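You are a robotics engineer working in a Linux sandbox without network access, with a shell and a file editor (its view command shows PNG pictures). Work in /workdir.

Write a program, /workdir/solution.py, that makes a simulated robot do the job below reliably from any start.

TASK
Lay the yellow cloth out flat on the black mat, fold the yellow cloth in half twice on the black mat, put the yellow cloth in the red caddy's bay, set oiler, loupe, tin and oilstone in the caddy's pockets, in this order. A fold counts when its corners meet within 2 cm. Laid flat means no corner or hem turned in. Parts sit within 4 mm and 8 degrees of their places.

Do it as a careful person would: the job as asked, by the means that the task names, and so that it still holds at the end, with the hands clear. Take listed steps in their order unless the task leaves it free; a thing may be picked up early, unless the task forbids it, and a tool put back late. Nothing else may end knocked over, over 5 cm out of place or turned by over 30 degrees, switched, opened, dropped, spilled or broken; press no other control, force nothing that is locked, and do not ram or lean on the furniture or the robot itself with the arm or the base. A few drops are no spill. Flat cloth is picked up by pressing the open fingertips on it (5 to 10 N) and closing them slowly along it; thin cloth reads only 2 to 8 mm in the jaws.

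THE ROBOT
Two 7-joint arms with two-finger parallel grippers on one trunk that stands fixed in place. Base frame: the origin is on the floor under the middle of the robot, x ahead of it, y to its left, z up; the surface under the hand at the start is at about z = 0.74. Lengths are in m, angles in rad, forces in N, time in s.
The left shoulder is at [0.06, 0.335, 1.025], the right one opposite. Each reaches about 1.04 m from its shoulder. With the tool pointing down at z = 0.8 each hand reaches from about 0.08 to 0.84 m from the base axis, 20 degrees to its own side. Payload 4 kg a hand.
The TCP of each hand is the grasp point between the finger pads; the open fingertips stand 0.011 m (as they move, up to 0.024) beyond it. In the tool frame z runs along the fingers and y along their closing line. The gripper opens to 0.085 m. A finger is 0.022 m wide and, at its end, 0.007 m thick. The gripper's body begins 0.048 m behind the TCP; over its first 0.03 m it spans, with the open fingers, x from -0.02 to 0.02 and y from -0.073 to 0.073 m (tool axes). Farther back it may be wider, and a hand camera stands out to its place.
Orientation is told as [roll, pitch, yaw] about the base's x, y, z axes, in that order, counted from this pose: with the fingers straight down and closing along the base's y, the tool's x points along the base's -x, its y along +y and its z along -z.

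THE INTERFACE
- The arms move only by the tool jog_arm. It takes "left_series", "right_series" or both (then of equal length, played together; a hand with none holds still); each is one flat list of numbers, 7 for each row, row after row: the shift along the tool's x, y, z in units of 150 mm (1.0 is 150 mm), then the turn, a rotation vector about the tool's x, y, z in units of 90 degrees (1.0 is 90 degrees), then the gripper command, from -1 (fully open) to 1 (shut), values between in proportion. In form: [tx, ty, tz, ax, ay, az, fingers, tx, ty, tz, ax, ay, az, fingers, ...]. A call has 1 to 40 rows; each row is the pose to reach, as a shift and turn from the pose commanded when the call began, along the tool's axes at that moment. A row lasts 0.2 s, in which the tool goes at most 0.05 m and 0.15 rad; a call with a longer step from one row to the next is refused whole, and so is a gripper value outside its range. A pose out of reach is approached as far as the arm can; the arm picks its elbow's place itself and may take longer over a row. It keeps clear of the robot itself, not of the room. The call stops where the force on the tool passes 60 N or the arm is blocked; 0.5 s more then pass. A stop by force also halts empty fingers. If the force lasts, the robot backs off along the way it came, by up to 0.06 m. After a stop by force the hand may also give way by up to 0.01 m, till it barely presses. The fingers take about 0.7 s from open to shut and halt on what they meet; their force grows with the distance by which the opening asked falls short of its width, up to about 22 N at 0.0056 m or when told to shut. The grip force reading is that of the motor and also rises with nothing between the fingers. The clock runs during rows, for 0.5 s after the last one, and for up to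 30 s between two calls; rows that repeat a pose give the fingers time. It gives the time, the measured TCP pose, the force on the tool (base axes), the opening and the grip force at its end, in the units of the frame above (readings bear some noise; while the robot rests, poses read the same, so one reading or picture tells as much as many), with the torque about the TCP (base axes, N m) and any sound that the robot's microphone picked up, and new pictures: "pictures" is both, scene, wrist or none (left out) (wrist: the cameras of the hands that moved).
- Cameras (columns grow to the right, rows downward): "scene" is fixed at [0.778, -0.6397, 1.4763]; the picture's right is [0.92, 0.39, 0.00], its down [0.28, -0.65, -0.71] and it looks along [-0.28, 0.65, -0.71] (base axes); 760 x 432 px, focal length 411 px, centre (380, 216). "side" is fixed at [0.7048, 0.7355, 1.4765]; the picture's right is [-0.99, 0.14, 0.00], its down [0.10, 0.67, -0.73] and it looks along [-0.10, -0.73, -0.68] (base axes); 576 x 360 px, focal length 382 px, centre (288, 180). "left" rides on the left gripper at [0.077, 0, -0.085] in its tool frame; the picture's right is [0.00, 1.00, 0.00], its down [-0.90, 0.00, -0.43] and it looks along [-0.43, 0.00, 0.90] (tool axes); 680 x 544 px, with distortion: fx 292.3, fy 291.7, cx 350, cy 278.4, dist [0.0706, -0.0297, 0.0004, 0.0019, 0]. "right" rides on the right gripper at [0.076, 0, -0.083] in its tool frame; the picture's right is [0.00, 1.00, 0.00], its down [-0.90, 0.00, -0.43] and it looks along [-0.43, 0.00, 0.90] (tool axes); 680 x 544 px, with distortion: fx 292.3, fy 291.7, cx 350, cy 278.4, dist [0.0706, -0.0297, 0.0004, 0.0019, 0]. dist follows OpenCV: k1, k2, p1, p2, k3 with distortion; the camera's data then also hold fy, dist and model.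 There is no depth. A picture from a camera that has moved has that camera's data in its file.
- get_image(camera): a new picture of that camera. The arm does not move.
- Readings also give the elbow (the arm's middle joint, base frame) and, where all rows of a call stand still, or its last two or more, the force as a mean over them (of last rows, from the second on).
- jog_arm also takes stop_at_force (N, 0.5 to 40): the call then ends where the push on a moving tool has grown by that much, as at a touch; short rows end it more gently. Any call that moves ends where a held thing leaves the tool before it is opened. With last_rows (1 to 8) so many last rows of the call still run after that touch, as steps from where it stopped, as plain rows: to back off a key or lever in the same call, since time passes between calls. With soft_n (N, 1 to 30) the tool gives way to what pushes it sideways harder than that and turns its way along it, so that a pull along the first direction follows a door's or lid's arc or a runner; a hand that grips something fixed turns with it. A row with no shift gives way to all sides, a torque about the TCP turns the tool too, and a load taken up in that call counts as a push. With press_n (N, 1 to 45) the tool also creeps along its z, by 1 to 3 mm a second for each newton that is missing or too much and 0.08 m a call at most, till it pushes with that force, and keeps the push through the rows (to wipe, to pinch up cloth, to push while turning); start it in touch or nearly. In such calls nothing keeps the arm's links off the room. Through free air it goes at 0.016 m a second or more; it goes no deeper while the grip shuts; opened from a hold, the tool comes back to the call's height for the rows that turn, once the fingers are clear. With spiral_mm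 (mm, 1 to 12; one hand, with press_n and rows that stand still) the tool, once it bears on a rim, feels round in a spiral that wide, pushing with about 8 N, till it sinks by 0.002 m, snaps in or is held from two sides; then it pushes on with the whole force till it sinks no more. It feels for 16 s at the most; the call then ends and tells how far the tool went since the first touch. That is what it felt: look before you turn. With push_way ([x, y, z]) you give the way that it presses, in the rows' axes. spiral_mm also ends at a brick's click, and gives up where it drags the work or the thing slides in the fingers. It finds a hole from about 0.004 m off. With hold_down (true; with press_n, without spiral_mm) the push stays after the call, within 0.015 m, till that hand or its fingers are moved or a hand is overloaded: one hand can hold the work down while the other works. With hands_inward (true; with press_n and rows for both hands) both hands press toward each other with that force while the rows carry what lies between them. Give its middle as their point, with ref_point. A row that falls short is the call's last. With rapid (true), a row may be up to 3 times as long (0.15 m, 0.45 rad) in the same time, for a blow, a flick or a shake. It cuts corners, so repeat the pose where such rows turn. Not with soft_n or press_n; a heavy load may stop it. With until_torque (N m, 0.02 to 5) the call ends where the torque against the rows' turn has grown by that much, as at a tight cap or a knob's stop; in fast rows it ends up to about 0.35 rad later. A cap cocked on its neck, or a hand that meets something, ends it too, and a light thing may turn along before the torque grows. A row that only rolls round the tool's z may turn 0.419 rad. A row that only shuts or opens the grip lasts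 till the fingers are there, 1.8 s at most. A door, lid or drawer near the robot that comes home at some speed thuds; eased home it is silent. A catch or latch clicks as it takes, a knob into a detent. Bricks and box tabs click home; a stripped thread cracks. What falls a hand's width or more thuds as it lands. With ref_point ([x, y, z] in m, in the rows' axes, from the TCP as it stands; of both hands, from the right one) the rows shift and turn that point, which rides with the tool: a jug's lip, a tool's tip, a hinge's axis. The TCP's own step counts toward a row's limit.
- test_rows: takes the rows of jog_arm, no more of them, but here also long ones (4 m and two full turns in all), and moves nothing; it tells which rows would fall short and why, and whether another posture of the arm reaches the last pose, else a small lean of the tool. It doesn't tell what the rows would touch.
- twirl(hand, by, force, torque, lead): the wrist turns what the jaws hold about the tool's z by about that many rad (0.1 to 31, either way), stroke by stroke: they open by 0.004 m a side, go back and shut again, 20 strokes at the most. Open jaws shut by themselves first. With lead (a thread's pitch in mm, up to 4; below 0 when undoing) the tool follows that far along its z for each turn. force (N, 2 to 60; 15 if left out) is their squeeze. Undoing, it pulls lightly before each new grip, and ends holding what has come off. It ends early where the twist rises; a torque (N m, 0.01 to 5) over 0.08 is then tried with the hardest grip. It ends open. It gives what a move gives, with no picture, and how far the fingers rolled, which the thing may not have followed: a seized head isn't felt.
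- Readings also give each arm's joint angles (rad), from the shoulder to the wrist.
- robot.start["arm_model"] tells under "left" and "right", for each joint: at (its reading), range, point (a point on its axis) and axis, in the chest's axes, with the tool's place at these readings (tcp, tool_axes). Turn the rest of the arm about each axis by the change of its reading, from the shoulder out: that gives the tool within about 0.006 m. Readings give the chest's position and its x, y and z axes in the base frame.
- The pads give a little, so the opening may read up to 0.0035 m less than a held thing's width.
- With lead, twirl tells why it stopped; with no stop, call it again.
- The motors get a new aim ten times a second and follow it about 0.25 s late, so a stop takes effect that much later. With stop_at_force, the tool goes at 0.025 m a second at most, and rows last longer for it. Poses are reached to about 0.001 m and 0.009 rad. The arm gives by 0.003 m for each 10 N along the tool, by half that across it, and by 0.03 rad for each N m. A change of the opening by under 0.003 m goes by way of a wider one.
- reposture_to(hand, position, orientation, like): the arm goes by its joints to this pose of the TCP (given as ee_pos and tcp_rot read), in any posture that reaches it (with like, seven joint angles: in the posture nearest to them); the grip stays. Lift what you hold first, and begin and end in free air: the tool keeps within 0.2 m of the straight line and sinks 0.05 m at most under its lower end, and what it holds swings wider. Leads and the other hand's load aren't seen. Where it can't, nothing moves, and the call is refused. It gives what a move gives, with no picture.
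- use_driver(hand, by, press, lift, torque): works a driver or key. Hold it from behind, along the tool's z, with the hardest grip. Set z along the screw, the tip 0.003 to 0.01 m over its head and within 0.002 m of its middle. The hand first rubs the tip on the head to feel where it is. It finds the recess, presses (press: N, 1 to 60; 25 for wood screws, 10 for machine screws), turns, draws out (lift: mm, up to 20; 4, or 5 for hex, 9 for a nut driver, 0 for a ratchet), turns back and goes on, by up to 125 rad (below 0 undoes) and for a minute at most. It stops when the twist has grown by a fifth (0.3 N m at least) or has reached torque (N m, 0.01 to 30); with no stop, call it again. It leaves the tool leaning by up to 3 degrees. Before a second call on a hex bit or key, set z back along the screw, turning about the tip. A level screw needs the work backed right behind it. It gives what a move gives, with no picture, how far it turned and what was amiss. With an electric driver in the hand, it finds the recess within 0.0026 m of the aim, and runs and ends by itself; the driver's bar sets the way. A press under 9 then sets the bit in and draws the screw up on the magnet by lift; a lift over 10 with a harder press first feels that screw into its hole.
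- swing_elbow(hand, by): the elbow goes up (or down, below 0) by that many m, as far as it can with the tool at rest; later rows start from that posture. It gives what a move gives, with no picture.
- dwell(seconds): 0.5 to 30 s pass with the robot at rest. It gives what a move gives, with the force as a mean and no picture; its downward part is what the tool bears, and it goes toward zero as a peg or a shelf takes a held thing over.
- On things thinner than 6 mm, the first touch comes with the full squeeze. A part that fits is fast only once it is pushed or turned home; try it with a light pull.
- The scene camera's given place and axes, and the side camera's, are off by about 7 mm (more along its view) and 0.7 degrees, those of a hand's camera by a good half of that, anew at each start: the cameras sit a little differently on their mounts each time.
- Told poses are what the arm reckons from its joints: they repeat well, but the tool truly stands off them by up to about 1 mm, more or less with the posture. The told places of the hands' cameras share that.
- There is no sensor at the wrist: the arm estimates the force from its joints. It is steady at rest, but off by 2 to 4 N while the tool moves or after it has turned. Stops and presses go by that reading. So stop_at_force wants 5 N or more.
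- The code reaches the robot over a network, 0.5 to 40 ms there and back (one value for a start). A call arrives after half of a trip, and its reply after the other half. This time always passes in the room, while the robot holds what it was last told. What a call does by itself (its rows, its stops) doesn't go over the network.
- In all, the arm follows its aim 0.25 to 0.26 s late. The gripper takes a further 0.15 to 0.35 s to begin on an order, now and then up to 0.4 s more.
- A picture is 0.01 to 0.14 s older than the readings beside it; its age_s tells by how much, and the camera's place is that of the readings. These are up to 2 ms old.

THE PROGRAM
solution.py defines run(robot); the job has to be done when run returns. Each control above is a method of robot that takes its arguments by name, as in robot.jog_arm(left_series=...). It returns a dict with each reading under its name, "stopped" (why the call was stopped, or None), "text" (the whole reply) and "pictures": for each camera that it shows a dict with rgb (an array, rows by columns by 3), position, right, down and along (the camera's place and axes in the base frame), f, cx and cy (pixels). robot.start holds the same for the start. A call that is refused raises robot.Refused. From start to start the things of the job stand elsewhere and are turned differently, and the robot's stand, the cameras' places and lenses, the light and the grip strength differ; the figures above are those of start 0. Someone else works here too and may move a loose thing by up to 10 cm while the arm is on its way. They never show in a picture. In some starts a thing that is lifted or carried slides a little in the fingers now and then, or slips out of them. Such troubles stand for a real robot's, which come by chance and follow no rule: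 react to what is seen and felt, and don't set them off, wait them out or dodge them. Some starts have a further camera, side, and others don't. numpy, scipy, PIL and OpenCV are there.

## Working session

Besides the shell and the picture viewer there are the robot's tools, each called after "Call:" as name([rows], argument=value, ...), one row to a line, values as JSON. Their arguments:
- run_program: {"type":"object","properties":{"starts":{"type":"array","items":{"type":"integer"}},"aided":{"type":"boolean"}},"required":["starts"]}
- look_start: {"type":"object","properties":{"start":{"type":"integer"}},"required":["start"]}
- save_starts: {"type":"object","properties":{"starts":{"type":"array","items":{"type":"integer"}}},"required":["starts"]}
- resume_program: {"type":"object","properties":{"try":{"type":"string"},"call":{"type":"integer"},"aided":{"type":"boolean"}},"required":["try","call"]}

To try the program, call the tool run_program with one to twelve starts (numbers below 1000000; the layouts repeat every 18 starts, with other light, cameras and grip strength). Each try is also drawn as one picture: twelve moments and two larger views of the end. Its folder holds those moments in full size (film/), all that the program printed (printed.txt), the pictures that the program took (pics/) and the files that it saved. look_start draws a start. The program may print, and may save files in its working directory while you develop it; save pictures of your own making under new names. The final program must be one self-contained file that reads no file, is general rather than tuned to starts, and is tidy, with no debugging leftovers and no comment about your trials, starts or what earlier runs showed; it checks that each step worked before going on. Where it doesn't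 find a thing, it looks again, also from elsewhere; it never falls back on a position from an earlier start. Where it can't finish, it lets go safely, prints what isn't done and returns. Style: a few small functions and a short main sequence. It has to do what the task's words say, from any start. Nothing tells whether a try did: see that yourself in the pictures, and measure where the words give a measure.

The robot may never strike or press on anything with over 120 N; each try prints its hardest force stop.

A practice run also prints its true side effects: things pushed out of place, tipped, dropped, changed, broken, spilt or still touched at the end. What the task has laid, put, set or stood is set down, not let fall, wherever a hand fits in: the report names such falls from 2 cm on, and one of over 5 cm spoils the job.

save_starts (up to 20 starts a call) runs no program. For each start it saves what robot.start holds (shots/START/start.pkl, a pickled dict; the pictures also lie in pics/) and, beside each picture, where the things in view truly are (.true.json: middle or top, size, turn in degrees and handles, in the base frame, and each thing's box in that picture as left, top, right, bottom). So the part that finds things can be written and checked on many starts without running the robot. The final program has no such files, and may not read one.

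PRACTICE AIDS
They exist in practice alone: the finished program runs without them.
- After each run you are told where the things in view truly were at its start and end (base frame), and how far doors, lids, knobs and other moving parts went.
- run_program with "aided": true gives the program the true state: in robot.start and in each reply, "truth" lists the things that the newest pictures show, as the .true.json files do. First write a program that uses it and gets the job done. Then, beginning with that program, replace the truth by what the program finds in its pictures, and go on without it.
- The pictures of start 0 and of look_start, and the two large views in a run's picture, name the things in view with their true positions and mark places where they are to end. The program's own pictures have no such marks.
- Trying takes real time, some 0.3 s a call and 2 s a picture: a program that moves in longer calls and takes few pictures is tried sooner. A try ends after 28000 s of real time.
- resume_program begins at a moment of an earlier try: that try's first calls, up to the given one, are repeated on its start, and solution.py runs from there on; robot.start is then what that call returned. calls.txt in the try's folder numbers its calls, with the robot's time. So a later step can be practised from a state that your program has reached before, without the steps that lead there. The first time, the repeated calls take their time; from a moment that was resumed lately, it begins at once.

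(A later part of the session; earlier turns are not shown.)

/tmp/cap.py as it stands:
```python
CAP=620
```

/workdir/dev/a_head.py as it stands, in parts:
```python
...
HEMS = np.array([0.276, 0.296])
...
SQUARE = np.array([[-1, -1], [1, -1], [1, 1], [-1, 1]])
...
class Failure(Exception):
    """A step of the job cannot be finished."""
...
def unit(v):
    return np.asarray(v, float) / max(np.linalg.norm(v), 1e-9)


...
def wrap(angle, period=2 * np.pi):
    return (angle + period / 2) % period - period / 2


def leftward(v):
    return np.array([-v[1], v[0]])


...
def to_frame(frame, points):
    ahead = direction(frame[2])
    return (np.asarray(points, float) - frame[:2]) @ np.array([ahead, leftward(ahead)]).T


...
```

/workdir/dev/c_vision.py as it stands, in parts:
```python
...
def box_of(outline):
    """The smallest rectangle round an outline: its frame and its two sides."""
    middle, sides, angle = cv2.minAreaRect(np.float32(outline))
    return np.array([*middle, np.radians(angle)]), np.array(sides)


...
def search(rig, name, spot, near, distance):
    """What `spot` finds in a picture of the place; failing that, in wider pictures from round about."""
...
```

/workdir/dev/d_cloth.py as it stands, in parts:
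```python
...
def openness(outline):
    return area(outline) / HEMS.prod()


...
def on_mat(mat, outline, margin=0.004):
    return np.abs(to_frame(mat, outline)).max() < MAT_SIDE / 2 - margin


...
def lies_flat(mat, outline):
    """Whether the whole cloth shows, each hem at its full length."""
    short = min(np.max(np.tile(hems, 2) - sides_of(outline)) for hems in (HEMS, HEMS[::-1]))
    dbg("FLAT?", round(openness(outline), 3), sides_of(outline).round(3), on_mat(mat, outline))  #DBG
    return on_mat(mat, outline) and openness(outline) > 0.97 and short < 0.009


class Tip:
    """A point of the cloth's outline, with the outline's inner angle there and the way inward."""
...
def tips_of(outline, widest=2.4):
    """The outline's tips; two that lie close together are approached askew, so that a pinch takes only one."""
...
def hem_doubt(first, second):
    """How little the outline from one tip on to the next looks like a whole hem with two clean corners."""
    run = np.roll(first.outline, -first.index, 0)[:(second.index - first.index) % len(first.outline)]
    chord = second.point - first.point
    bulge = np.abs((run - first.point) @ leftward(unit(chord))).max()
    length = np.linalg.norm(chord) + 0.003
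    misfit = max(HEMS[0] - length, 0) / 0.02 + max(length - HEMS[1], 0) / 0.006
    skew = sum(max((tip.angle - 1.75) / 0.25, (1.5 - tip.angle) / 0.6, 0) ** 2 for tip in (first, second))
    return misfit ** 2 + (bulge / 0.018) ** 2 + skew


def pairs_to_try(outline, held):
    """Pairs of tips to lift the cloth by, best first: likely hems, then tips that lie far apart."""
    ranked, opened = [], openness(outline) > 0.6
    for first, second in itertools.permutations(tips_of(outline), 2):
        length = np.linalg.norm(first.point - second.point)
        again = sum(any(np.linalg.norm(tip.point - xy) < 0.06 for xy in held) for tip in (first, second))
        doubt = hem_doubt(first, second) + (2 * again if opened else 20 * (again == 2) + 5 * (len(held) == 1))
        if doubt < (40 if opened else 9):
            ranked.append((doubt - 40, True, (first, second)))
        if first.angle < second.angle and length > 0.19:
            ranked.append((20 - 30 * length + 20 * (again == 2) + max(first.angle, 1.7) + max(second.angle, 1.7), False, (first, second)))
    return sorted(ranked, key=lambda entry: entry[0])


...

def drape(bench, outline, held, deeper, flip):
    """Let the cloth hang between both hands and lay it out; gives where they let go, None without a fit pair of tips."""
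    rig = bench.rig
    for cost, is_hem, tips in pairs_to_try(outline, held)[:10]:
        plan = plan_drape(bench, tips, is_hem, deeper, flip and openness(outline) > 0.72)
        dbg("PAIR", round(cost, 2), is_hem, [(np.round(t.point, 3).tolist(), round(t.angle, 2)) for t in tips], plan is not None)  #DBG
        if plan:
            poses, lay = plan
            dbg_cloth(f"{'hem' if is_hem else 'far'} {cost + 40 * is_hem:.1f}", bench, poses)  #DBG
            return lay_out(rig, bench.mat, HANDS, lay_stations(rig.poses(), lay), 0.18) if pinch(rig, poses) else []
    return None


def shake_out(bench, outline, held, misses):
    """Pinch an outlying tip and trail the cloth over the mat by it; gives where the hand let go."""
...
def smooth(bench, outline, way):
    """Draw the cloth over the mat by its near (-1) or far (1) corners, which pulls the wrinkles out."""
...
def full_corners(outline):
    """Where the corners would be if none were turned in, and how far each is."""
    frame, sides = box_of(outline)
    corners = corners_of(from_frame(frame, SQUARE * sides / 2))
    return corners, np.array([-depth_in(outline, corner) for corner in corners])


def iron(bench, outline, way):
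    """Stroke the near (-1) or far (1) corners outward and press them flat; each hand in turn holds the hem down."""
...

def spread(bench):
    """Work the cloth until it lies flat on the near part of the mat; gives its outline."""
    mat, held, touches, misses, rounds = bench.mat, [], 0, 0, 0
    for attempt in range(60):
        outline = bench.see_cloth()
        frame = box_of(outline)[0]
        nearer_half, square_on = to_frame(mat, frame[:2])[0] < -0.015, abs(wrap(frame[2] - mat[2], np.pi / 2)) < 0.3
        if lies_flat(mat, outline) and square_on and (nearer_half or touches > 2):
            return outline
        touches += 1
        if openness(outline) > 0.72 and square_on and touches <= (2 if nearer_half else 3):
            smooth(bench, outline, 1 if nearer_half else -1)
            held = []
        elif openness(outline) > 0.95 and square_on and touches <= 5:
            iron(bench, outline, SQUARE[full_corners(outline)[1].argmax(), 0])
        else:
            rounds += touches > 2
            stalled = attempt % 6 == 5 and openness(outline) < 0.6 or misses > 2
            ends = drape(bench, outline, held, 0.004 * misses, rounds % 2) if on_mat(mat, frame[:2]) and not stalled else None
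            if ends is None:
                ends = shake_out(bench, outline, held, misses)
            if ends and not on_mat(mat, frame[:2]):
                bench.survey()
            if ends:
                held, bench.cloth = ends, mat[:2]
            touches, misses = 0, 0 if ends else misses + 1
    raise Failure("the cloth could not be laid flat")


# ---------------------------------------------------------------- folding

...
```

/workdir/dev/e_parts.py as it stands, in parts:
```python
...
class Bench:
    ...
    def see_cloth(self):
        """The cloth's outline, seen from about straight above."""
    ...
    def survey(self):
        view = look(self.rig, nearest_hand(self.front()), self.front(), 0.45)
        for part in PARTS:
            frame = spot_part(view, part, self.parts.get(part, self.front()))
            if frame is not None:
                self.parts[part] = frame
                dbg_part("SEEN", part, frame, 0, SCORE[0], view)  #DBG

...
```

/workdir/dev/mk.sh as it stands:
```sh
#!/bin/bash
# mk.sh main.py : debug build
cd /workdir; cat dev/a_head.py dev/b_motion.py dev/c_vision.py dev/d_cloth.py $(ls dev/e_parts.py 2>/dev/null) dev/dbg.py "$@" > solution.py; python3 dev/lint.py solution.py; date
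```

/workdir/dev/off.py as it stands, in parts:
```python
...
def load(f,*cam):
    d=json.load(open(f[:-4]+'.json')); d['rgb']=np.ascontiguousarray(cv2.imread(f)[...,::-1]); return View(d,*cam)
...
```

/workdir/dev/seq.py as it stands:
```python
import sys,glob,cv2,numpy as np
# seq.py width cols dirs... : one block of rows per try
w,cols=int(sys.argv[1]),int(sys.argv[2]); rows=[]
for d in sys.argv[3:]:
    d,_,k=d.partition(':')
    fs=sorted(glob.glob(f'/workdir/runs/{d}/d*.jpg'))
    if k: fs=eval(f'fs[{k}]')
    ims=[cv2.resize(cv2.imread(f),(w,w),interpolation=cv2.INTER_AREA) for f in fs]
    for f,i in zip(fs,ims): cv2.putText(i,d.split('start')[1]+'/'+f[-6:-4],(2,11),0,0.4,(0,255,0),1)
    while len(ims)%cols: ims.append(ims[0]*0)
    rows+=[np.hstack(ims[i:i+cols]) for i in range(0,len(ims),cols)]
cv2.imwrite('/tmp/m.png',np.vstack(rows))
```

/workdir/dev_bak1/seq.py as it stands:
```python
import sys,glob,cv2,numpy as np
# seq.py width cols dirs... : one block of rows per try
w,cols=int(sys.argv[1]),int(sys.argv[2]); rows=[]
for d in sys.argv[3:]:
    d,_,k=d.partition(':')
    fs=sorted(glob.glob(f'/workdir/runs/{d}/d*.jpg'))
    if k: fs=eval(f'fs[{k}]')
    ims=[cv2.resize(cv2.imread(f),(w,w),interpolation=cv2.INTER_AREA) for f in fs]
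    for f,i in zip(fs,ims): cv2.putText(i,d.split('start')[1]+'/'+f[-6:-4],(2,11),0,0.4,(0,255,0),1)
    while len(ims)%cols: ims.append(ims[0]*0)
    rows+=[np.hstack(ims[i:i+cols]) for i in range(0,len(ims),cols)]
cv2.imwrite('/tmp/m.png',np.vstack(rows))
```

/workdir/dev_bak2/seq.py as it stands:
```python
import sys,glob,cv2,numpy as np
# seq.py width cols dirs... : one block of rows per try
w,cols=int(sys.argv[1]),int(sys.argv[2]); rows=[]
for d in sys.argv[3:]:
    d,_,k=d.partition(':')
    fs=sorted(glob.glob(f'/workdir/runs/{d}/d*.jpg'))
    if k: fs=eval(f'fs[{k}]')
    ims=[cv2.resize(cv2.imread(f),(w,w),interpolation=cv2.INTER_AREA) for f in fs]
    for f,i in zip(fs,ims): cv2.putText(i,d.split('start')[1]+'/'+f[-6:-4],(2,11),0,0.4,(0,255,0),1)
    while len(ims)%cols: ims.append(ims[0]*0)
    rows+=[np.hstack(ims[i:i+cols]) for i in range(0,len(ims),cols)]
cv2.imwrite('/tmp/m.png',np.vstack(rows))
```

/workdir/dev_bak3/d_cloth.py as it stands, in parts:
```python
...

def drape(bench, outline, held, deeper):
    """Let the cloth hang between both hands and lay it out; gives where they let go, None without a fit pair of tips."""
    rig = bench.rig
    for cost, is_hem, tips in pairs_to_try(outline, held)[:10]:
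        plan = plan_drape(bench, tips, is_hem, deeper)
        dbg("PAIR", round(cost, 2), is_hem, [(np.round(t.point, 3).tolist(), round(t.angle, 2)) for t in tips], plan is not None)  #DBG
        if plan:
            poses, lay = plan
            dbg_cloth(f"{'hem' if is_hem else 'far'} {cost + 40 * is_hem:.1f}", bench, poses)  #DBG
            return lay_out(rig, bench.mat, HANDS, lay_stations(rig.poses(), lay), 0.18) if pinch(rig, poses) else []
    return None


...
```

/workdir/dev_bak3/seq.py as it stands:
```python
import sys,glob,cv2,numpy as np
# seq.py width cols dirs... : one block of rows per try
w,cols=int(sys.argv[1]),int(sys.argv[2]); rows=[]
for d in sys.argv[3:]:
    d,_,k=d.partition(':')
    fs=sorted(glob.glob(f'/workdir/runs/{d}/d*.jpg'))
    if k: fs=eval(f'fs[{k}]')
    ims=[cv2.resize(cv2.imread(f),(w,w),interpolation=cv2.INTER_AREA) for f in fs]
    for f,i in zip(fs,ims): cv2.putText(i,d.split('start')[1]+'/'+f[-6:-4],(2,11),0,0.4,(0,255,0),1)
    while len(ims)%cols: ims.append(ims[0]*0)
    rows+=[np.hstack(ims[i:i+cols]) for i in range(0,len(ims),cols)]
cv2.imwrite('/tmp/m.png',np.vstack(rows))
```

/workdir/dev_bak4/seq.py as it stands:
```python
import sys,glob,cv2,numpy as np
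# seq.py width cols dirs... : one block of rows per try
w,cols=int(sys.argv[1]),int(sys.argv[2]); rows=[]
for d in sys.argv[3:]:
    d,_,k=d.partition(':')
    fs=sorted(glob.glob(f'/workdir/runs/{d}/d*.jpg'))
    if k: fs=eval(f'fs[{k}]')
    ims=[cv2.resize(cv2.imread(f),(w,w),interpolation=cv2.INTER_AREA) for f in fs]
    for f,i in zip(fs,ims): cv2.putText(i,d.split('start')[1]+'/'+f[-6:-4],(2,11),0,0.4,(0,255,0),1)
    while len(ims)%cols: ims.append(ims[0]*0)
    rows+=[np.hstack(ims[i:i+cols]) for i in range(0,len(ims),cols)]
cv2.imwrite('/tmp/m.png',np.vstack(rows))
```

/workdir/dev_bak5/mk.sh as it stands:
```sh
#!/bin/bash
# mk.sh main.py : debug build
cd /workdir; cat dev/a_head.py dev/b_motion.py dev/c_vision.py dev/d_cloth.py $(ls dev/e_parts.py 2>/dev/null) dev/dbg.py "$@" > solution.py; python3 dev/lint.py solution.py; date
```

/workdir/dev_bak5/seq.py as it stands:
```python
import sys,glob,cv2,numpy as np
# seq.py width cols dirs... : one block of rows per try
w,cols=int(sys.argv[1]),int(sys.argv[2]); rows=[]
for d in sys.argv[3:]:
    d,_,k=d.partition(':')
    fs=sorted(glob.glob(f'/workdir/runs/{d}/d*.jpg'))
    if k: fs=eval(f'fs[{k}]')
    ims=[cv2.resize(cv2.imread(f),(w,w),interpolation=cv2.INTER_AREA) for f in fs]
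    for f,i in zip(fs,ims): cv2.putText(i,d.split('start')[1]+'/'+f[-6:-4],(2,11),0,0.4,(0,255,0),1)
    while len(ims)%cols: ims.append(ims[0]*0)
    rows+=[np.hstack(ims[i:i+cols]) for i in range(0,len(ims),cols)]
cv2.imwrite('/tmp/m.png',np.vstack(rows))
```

View /tmp/m.png

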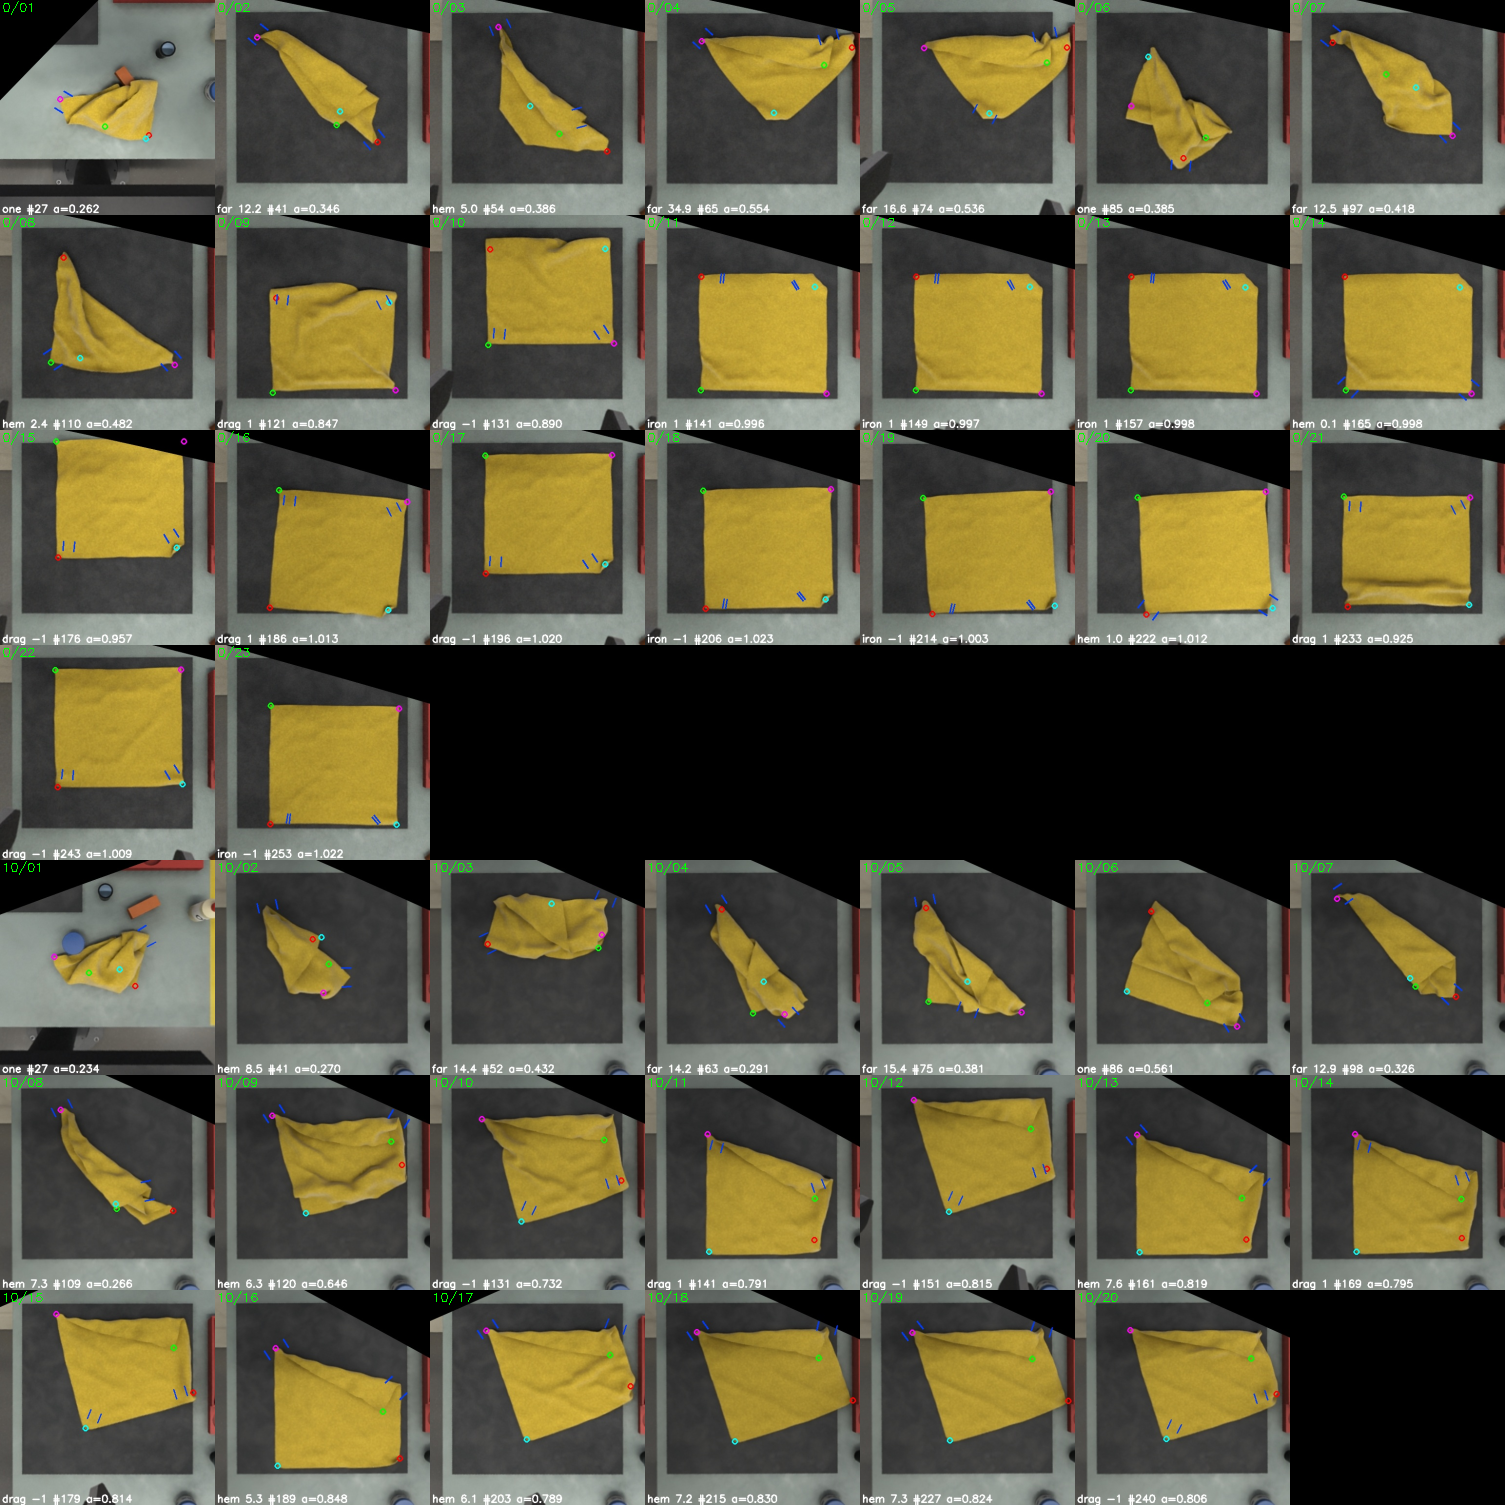

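```bash
cd /workdir; grep -E "^(PAIR|CLOTH)" runs/064_start10/log.txt | tail -32 | cut -c1-110 | sed -E 's/^(CLOTH [a-z]+).*/\1/' | tr '\n' '|' ; echo; python3 - <<'E'
import glob,re
n=b=0
for f in sorted(glob.glob('runs/0[4-6]*/log.txt')):
    first=True
    for l in open(f):
        if l.startswith('PAIR') and first:
            first=False
            if l.split()[2]=='True':
                n+=1; b+=l.split()[-1]=='False'
        elif l.startswith('FLAT?'): first=True
print(n,b)
E
ls runs/*/d*.pkl | wc -l
```

```text
PAIR -33.43 True [([0.846, 0.13], 0.8), ([0.593, 0.044], 1.99)] False|PAIR 14.21 False [([0.846, 0.13], 0.8), ([0.58, -0.041], 2.0)] True|CLOTH far|PAIR -32.25 True [([0.855, 0.145], 1.0), ([0.62, 0.138], 1.97)] False|PAIR 15.36 False [([0.855, 0.145], 1.0), ([0.592, 0.048], 2.05)] True|CLOTH far|CLOTH one|PAIR 12.85 False [([0.866, 0.186], 0.64), ([0.631, -0.087], 1.96)] True|CLOTH far|PAIR -33.65 True [([0.871, 0.153], 1.55), ([0.638, 0.029], 2.12)] False|PAIR -32.75 True [([0.681, -0.056], 2.39), ([0.871, 0.153], 1.55)] True|CLOTH hem|PAIR -33.68 True [([0.847, -0.132], 1.94), ([0.857, 0.16], 1.1)] True|CLOTH hem|CLOTH drag|CLOTH drag|CLOTH drag|PAIR -34.78 True [([0.81, 0.153], 1.55), ([0.537, 0.15], 2.32)] False|PAIR -32.39 True [([0.72, -0.14], 2.15), ([0.81, 0.153], 1.55)] True|CLOTH hem|CLOTH drag|CLOTH drag|PAIR -34.7 True [([0.729, -0.135], 2.18), ([0.814, 0.155], 1.55)] True|CLOTH hem|PAIR -33.91 True [([0.864, -0.137], 1.67), ([0.856, 0.164], 1.43)] True|CLOTH hem|PAIR -33.08 True [([0.595, 0.087], 2.38), ([0.69, -0.187], 1.8)] False|PAIR -32.85 True [([0.861, -0.128], 1.26), ([0.854, 0.175], 1.42)] True|CLOTH hem|PAIR -32.75 True [([0.857, -0.128], 1.33), ([0.852, 0.175], 1.41)] True|CLOTH hem|CLOTH drag|
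133 31
718
```

```bash
cd /workdir; cat > /tmp/t.py <<'E'
exec(open('/workdir/dev/off.py').read())
for k in (13,17,18):
    d=pickle.load(open(f'runs/064_start10/d{k}.pkl','rb')); o=d['outline']
    print(k,len(o),[(t.index,t.point.round(3).tolist(),round(t.angle,2)) for t in tips_of(o)], np.array(d['truth']['own_corners'])[:,:2].tolist())
    print([(round(c+40,1),h,[t.index for t in ts]) for c,h,ts in pairs_to_try(o,[])[:4]])
    i=np.argmin(np.linalg.norm(o-np.array(d['truth']['own_corners'])[3,:2],axis=1)); print(i,(np.roll(o,10-i,0)[:21:2]*1000).round().astype(int).tolist())
E
python3 /tmp/t.py
```

```text
13 522 [(8, [0.72, -0.14], 2.15), (164, [0.81, 0.153], 1.55), (302, [0.537, 0.15], 2.32), (439, [0.547, -0.115], 2.29)] [[0.565, -0.103], [0.662, -0.092], [0.807, 0.149], [0.538, 0.144]]
[(np.float64(5.2), True, [164, 302]), (np.float64(7.6), True, [8, 164]), (np.float64(10.6), True, [302, 439]), (np.float64(31.1), True, [439, 8])]
304 [[552, 154], [548, 154], [544, 153], [541, 152], [537, 150], [534, 147], [532, 144], [531, 140], [530, 137], [529, 133], [529, 129]]
17 519 [(1, [0.742, -0.182], 2.2), (67, [0.864, -0.137], 1.67), (222, [0.856, 0.164], 1.43), (359, [0.601, 0.074], 2.32), (495, [0.697, -0.174], 2.35)] [[0.725, -0.172], [0.796, -0.122], [0.852, 0.161], [0.603, 0.069]]
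[(np.float64(2.1), True, [67, 222]), (np.float64(5.3), True, [222, 359]), (np.float64(11.6), True, [359, 495]), (np.float64(13.4), True, [359, 1])]
361 [[614, 82], [610, 81], [606, 79], [603, 76], [601, 74], [599, 70], [598, 66], [598, 62], [598, 58], [598, 54], [600, 50]]
18 535 [(90, [0.861, -0.128], 1.26), (247, [0.854, 0.175], 1.42), (386, [0.595, 0.087], 2.38), (533, [0.69, -0.187], 1.8)] [[0.692, -0.185], [0.79, -0.108], [0.849, 0.174], [0.598, 0.086]]
[(np.float64(3.2), True, [90, 247]), (np.float64(6.6), True, [247, 386]), (np.float64(6.9), True, [386, 533]), (np.float64(21.7), True, [533, 90])]
386 [[610, 99], [607, 98], [603, 96], [600, 93], [597, 90], [595, 87], [595, 83], [594, 79], [593, 75], [594, 72], [595, 68]]
```

```bash
cd /workdir; python3 dev/seq.py 250 6 064_start6:14:20 064_start1:16:22 064_start7:14:20 064_start3:6:12; for s in 6 3 12; do grep -E "^CLOTH fold1" runs/064_start$s/log.txt | cut -c1-190; done
```

```text
CLOTH fold1 [[0.8, 0.377, 0.749], [0.528, 0.361, 0.752], [0.539, 0.069, 0.747], [0.811, 0.084, 0.744]] 0.97 0.757 hems [0.272, 0.292, 0.272, 0.293] spread 0.404 #234
CLOTH fold1 [[0.535, -0.079, 0.749], [0.799, -0.068, 0.761], [0.807, 0.218, 0.744], [0.534, 0.216, 0.745]] 1.0 0.761 hems [0.264, 0.286, 0.273, 0.295] spread 0.403 #141
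CLOTH fold1 [[0.487, -0.192, 0.744], [0.487, -0.467, 0.744], [0.785, -0.465, 0.744], [0.782, -0.199, 0.754]] 0.98 0.757 hems [0.275, 0.298, 0.266, 0.295] spread 0.404 #113
CLOTH fold1 [[0.491, -0.188, 0.753], [0.76, -0.183, 0.746], [0.766, -0.477, 0.75], [0.494, -0.48, 0.744]] 0.99 0.753 hems [0.269, 0.294, 0.272, 0.292] spread 0.399 #256
```

View /tmp/m.png

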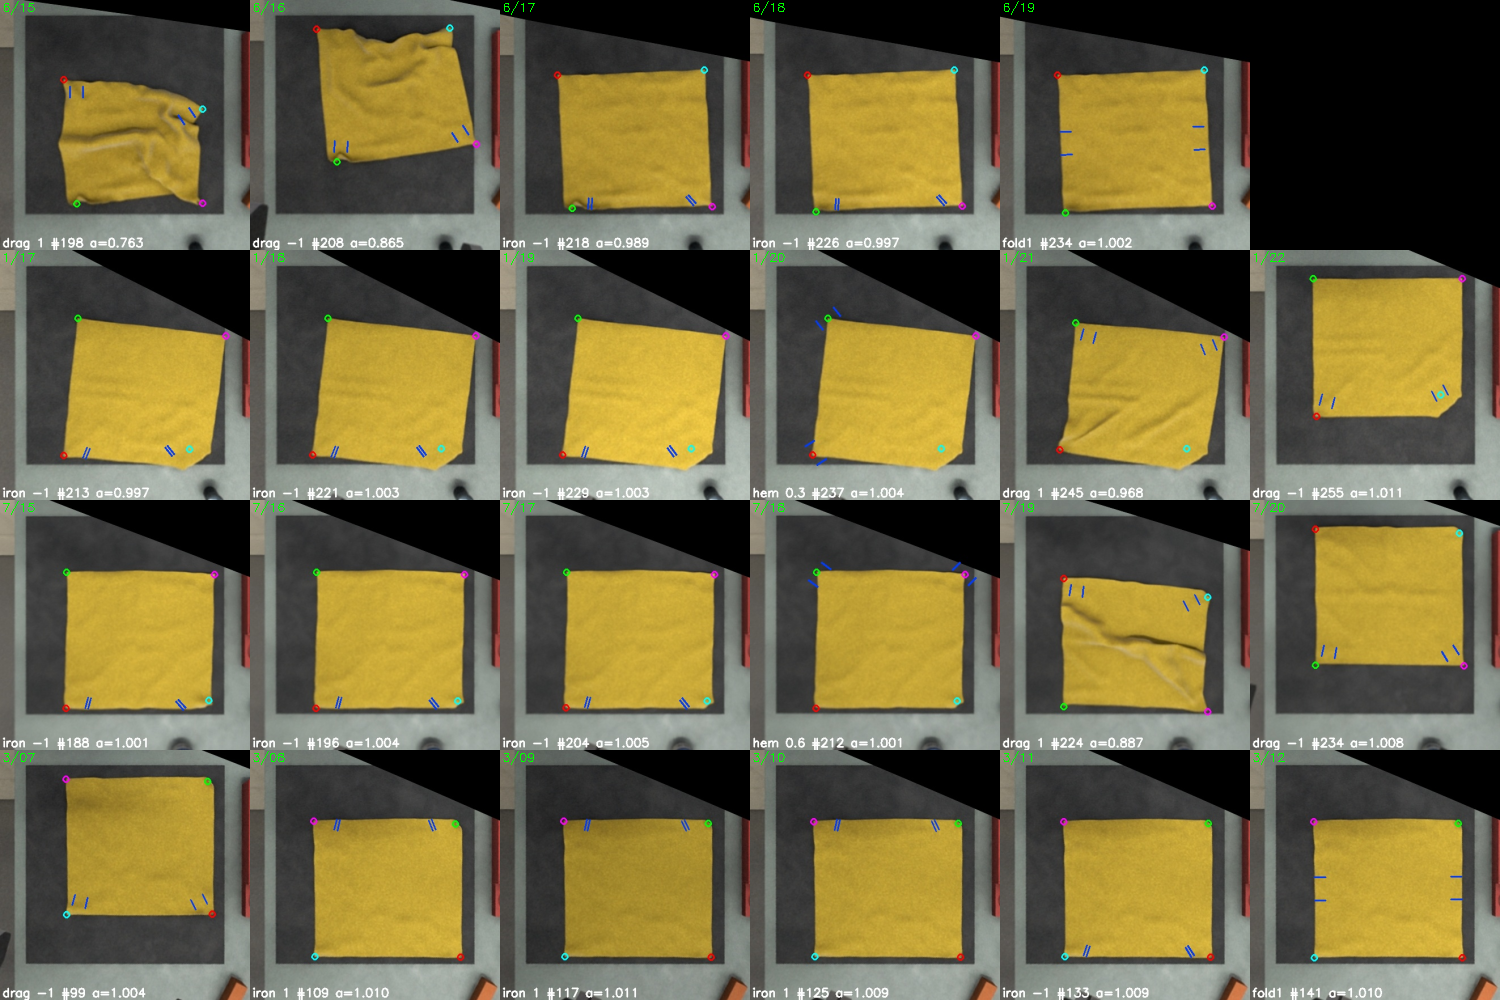

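```bash
cd /workdir; cat > dev/hems.py <<'E'
exec(open('/workdir/dev/off.py').read())
rows=[]
for n,f in enumerate(sorted(glob.glob('/workdir/runs/*/d*.pkl'))):
    d=pickle.load(open(f,'rb')); o=d['outline']
    if not d.get('truth') or d['tag'][:3] not in('hem','far','one','dra') or openness(o)>0.97 or not on_mat(d['mat'],o.mean(0)): continue
    K=np.array(d['truth']['own_corners'])[:,:2]
    for a,b in itertools.permutations(tips_of(o),2):
        L=np.linalg.norm(a.point-b.point)
        if L<0.19: continue
        da,db=(np.linalg.norm(K-t.point,axis=1) for t in(a,b))
        err=min(max(da[i],db[(i+s)%4]) for i in range(4) for s in(1,-1))
        run=np.roll(o,-a.index,0)[:(b.index-a.index)%len(o)]; off=(run-a.point)@leftward(unit(b.point-a.point))
        rows.append((n,openness(o),err,hem_doubt(a,b),L,off.max(),-off.min(),len(run)*.002,a.angle,b.angle,Tip(o,a.index,22).angle,Tip(o,b.index,22).angle))
np.save('/tmp/hems.npy',rows)
E
python3 dev/hems.py; cat > /tmp/t.py <<'E'
import numpy as np
R=np.load('/tmp/hems.npy'); n,op,err,doubt,L,inn,out,arc,a1,a2,A1,A2=R.T
good=err<0.025
def ev(name,D):
    s=name
    for lo,hi,lim in((0,.45,9),(.45,.6,9),(.6,1,40)):
        t=g=has=0
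        for k in np.unique(n[(op>lo)&(op<=hi)]):
            m=n==k; i=np.argmin(D[m]); has+=good[m].any()
            if D[m][i]<lim: t+=1; g+=good[m][i]
        s+=f" | {len(np.unique(n[(op>lo)&(op<=hi)]))} has {has} chosen {t} good {g}"
    print(s)
ev('now',doubt)
mis=np.maximum(.276-L-.003,0)/.02+np.maximum(L+.003-.296,0)/.006
sk=lambda a,hi=1.75,w=.25:np.maximum(np.maximum((a-hi)/w,(1.5-a)/.6),0)**2
bul=np.maximum(inn,out)
ev('big',mis**2+(bul/.018)**2+sk(A1)+sk(A2))
ev('mean',mis**2+(bul/.018)**2+sk((a1+A1)/2)+sk((a2+A2)/2))
mis2=np.maximum(.276-arc,0)/.02+np.maximum(arc-.30,0)/.008
ev('arc',mis2**2+(bul/.03)**2+sk(a1)+sk(a2))
ev('arc2',mis2**2+(out/.018)**2+(inn/.04)**2+sk(a1)+sk(a2))
ev('arc3',mis2**2+(out/.018)**2+(inn/.04)**2+sk(a1,1.75,.4)+sk(a2,1.75,.4))
ev('in',mis**2+(out/.018)**2+(inn/.04)**2+sk(a1,1.75,.4)+sk(a2,1.75,.4))
m=good&(arc<.36)
for nm,v in dict(L=L,arc=arc,inn=inn,out=out,amin=np.minimum(a1,a2),amax=np.maximum(a1,a2),Amin=np.minimum(A1,A2),Amax=np.maximum(A1,A2)).items(): print(nm,np.percentile(v[m],[5,25,50,75,95]).round(3),np.percentile(v[~good&(doubt<12)],[5,25,50,75,95]).round(3))
E
python3 /tmp/t.py
```

```text
now | 164 has 80 chosen 120 good 43 | 44 has 31 chosen 38 good 22 | 191 has 184 chosen 191 good 161
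big | 164 has 80 chosen 113 good 35 | 44 has 31 chosen 37 good 18 | 191 has 184 chosen 191 good 163
mean | 164 has 80 chosen 117 good 41 | 44 has 31 chosen 38 good 18 | 191 has 184 chosen 191 good 168
arc | 164 has 80 chosen 146 good 48 | 44 has 31 chosen 40 good 24 | 191 has 184 chosen 191 good 158
arc2 | 164 has 80 chosen 130 good 48 | 44 has 31 chosen 38 good 24 | 191 has 184 chosen 191 good 157
arc3 | 164 has 80 chosen 143 good 47 | 44 has 31 chosen 41 good 24 | 191 has 184 chosen 191 good 163
in | 164 has 80 chosen 134 good 38 | 44 has 31 chosen 40 good 22 | 191 has 184 chosen 191 good 165
L [0.208 0.237 0.257 0.274 0.291] [0.224 0.24  0.263 0.285 0.304]
arc [0.224 0.252 0.27  0.286 0.304] [0.234 0.256 0.286 0.31  0.338]
inn [0.    0.    0.003 0.01  0.023] [0.    0.    0.002 0.009 0.022]
out [0.001 0.003 0.008 0.017 0.036] [0.002 0.006 0.018 0.034 0.05 ]
amin [0.739 1.258 1.518 1.727 1.975] [0.979 1.406 1.636 1.883 2.066]
amax [1.517 1.788 1.966 2.142 2.367] [1.666 1.94  2.091 2.259 2.367]
Amin [0.723 1.206 1.478 1.613 1.78 ] [0.783 1.24  1.486 1.677 1.895]
Amax [1.474 1.674 1.808 2.042 2.525] [1.59  1.787 1.985 2.263 2.825]
```

```bash
cd /workdir; python3 - <<'E'
s=open('/tmp/t.py').read().split("ev('big'")[0]
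exec(s)
for lo,w1,hi,w2 in((.276,.02,.30,.008),(.27,.02,.296,.008),(.276,.025,.292,.008)):
  mis2=np.maximum(lo-(arc+L)/2,0)/w1+np.maximum(arc-hi,0)/w2
  for o_ in (.012,.018):
    ev(f'{lo} {o_} a',mis2**2+(out/o_)**2+(inn/.025)**2+sk(a1,1.75,.3)+sk(a2,1.75,.3))
    ev(f'{lo} {o_} m',mis2**2+(out/o_)**2+(inn/.025)**2+sk((a1+A1)/2,1.7,.2)+sk((a2+A2)/2,1.7,.2))
E
```

```text
now | 164 has 80 chosen 120 good 43 | 44 has 31 chosen 38 good 22 | 191 has 184 chosen 191 good 161
0.276 0.012 a | 164 has 80 chosen 107 good 38 | 44 has 31 chosen 38 good 22 | 191 has 184 chosen 191 good 161
0.276 0.012 m | 164 has 80 chosen 86 good 33 | 44 has 31 chosen 25 good 14 | 191 has 184 chosen 191 good 163
0.276 0.018 a | 164 has 80 chosen 132 good 46 | 44 has 31 chosen 40 good 21 | 191 has 184 chosen 191 good 162
0.276 0.018 m | 164 has 80 chosen 104 good 39 | 44 has 31 chosen 31 good 17 | 191 has 184 chosen 191 good 162
0.27 0.012 a | 164 has 80 chosen 111 good 41 | 44 has 31 chosen 39 good 24 | 191 has 184 chosen 191 good 160
0.27 0.012 m | 164 has 80 chosen 88 good 35 | 44 has 31 chosen 26 good 16 | 191 has 184 chosen 191 good 165
0.27 0.018 a | 164 has 80 chosen 130 good 47 | 44 has 31 chosen 39 good 24 | 191 has 184 chosen 191 good 164
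0.27 0.018 m | 164 has 80 chosen 103 good 41 | 44 has 31 chosen 32 good 18 | 191 has 184 chosen 191 good 165
0.276 0.012 a | 164 has 80 chosen 117 good 45 | 44 has 31 chosen 39 good 25 | 191 has 184 chosen 191 good 164
0.276 0.012 m | 164 has 80 chosen 88 good 36 | 44 has 31 chosen 24 good 15 | 191 has 184 chosen 191 good 168
0.276 0.018 a | 164 has 80 chosen 133 good 50 | 44 has 31 chosen 39 good 24 | 191 has 184 chosen 191 good 166
0.276 0.018 m | 164 has 80 chosen 101 good 41 | 44 has 31 chosen 30 good 18 | 191 has 184 chosen 191 good 167
```

```bash
cd /workdir; python3 - <<'E'
s=open('dev/d_cloth.py').read()
a=s.index("    bulge = np.abs((run"); b=s.index("def pairs_to_try")
s=s[:a]+'''    bulge, length = (run - first.point) @ leftward(unit(chord)), 0.002 * len(run)
    misfit = max(HEMS[0] - (length + np.linalg.norm(chord)) / 2, 0) / 0.025 + max(length + 0.004 - HEMS[1], 0) / 0.008
    skew = sum(max((tip.angle - 1.75) / 0.3, (1.5 - tip.angle) / 0.6, 0) ** 2 for tip in (first, second))
    return misfit ** 2 + (bulge.min() / 0.015) ** 2 + (bulge.max() / 0.025) ** 2 + skew


'''+s[b:]
a=s.index("def spread(bench):"); b=s.index("# ---------------------------------------------------------------- folding")
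s=s[:a]+'''def square_on(mat, outline):
    return abs(wrap(box_of(outline)[0][2] - mat[2], np.pi / 2)) < 0.3


def touch_up(bench, outline):
    """Pull a nearly open cloth smooth, ending on the mat's near part, and stroke its corners flat; gives its outline."""
    mat = bench.mat
    for way in (1, -1) if to_frame(mat, bench.cloth)[0] < -0.015 else (-1, 1, -1):
        if openness(outline) < 0.72 or not square_on(mat, outline) or (way > 0 and lies_flat(mat, outline)):
            break
        smooth(bench, outline, way)
        outline = bench.see_cloth()
    lacks = np.ones(4)
    while openness(outline) > 0.95 and square_on(mat, outline) and not lies_flat(mat, outline):
        before, lacks = lacks, full_corners(outline)[1]
        if lacks.sum() > before.sum() - 0.001:
            break
        iron(bench, outline, SQUARE[lacks.argmax(), 0])
        outline = bench.see_cloth()
    return outline


def spread(bench):
    """Hang the cloth up and lay it down until it lies flat on the mat; gives its outline."""
    mat, held, misses, history = bench.mat, [], 0, []
    for _ in range(40):
        outline = bench.see_cloth() if misses else touch_up(bench, bench.see_cloth())
        if lies_flat(mat, outline) and square_on(mat, outline):
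            return outline
        history.append(openness(outline))
        afresh = misses > 2 or not on_mat(mat, bench.cloth) or max(history) < max(history[:-3], default=-1) + 0.03
        ends = None if afresh else drape(bench, outline, held if history[-1] < 0.72 else [], 0.004 * misses)
        if ends is None:
            ends, history = shake_out(bench, outline, held, misses), []
        if ends and not on_mat(mat, bench.cloth):
            bench.survey()
        if ends:
            held, bench.cloth = ends, mat[:2]
        misses = 0 if ends else misses + 1
    raise Failure("the cloth could not be laid flat")


'''+s[b:]
s=s.replace("def drape(bench, outline, held, deeper, flip):","def drape(bench, outline, held, deeper):").replace("deeper, flip and openness(outline) > 0.72)","deeper, flip=openness(outline) > 0.9)")
open('dev/d_cloth.py','w').write(s)
E
echo CAP=1000 >/tmp/cap.py; dev/mk.sh /tmp/cap.py dev/f_main.py
cat > dev/sum.py <<'E'
import sys,glob,re,numpy as np
# sum.py RUN : one line of events per start
for d in sorted(glob.glob(f'/workdir/runs/{sys.argv[1]}_start*'),key=lambda d:int(d.split('start')[1])):
    out=[];t=0
    for l in open(d+'/log.txt'):
        m=re.match(r'  #\d+ t=([\d.]+)',l)
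        if m:
            t=int(float(m[1]))
            if 'Force stop' in l or 'blocked' in l: out.append('FORCE'+l.split()[0])
            if 'left the tool' in l and 'press_n' not in l: out.append('~')
            if 'thud' in l: out.append('THUD'+l.split()[0])
            if 'MISS' in l and 'left the tool' not in l: out.append('miss'+l.split()[0])
        elif l.startswith('CLOTH'):
            tag=l.split()[1]; m=re.search(r'(\[\[.*?\]\]) ([\d.]+)',l); K=np.array(eval(m[1]))
            s=f"{tag[:5] if tag in('fold1','strip','stow','end') else tag[0]}{int(float(m[2])*100)}"
            if tag in('stow','end') and K.size: D=K[:,None]-K; s=f"{tag}<{np.linalg.norm(D[...,:2],axis=2).max()*1000:.0f}/{np.linalg.norm(D,axis=2).max()*1000:.0f}>"
            if tag=='strip' and K.size: D=np.sort(np.linalg.norm((K[:,None]-K)[...,:2],axis=2),1)[:,1]; s=f"strip<{D.max()*1000:.0f}>"
            out.append(s+(f"@{t}" if tag in('fold1','end') else ''))
        elif l.startswith('PINCH'): out.append('X')
        elif l.startswith('SLIP'): out.append('GIVEUP' if 'give' in l else 'SLIP')
        elif l.startswith('UNWIND'): out.append('UNWIND')
        elif l.startswith('POCKET'): out.append('p')
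        elif l.startswith('DONE'): out.append(l.split()[1])
        elif l.startswith(('Failure','TimeoutError')) or re.match(r'\w*Error',l): out.append(l.strip()[:70])
    print(d.split('/')[-1][4:],' '.join(out),f"@{t}")
E
```

```text
unused: ['resumed', 'CAP']
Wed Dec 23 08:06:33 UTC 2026
```

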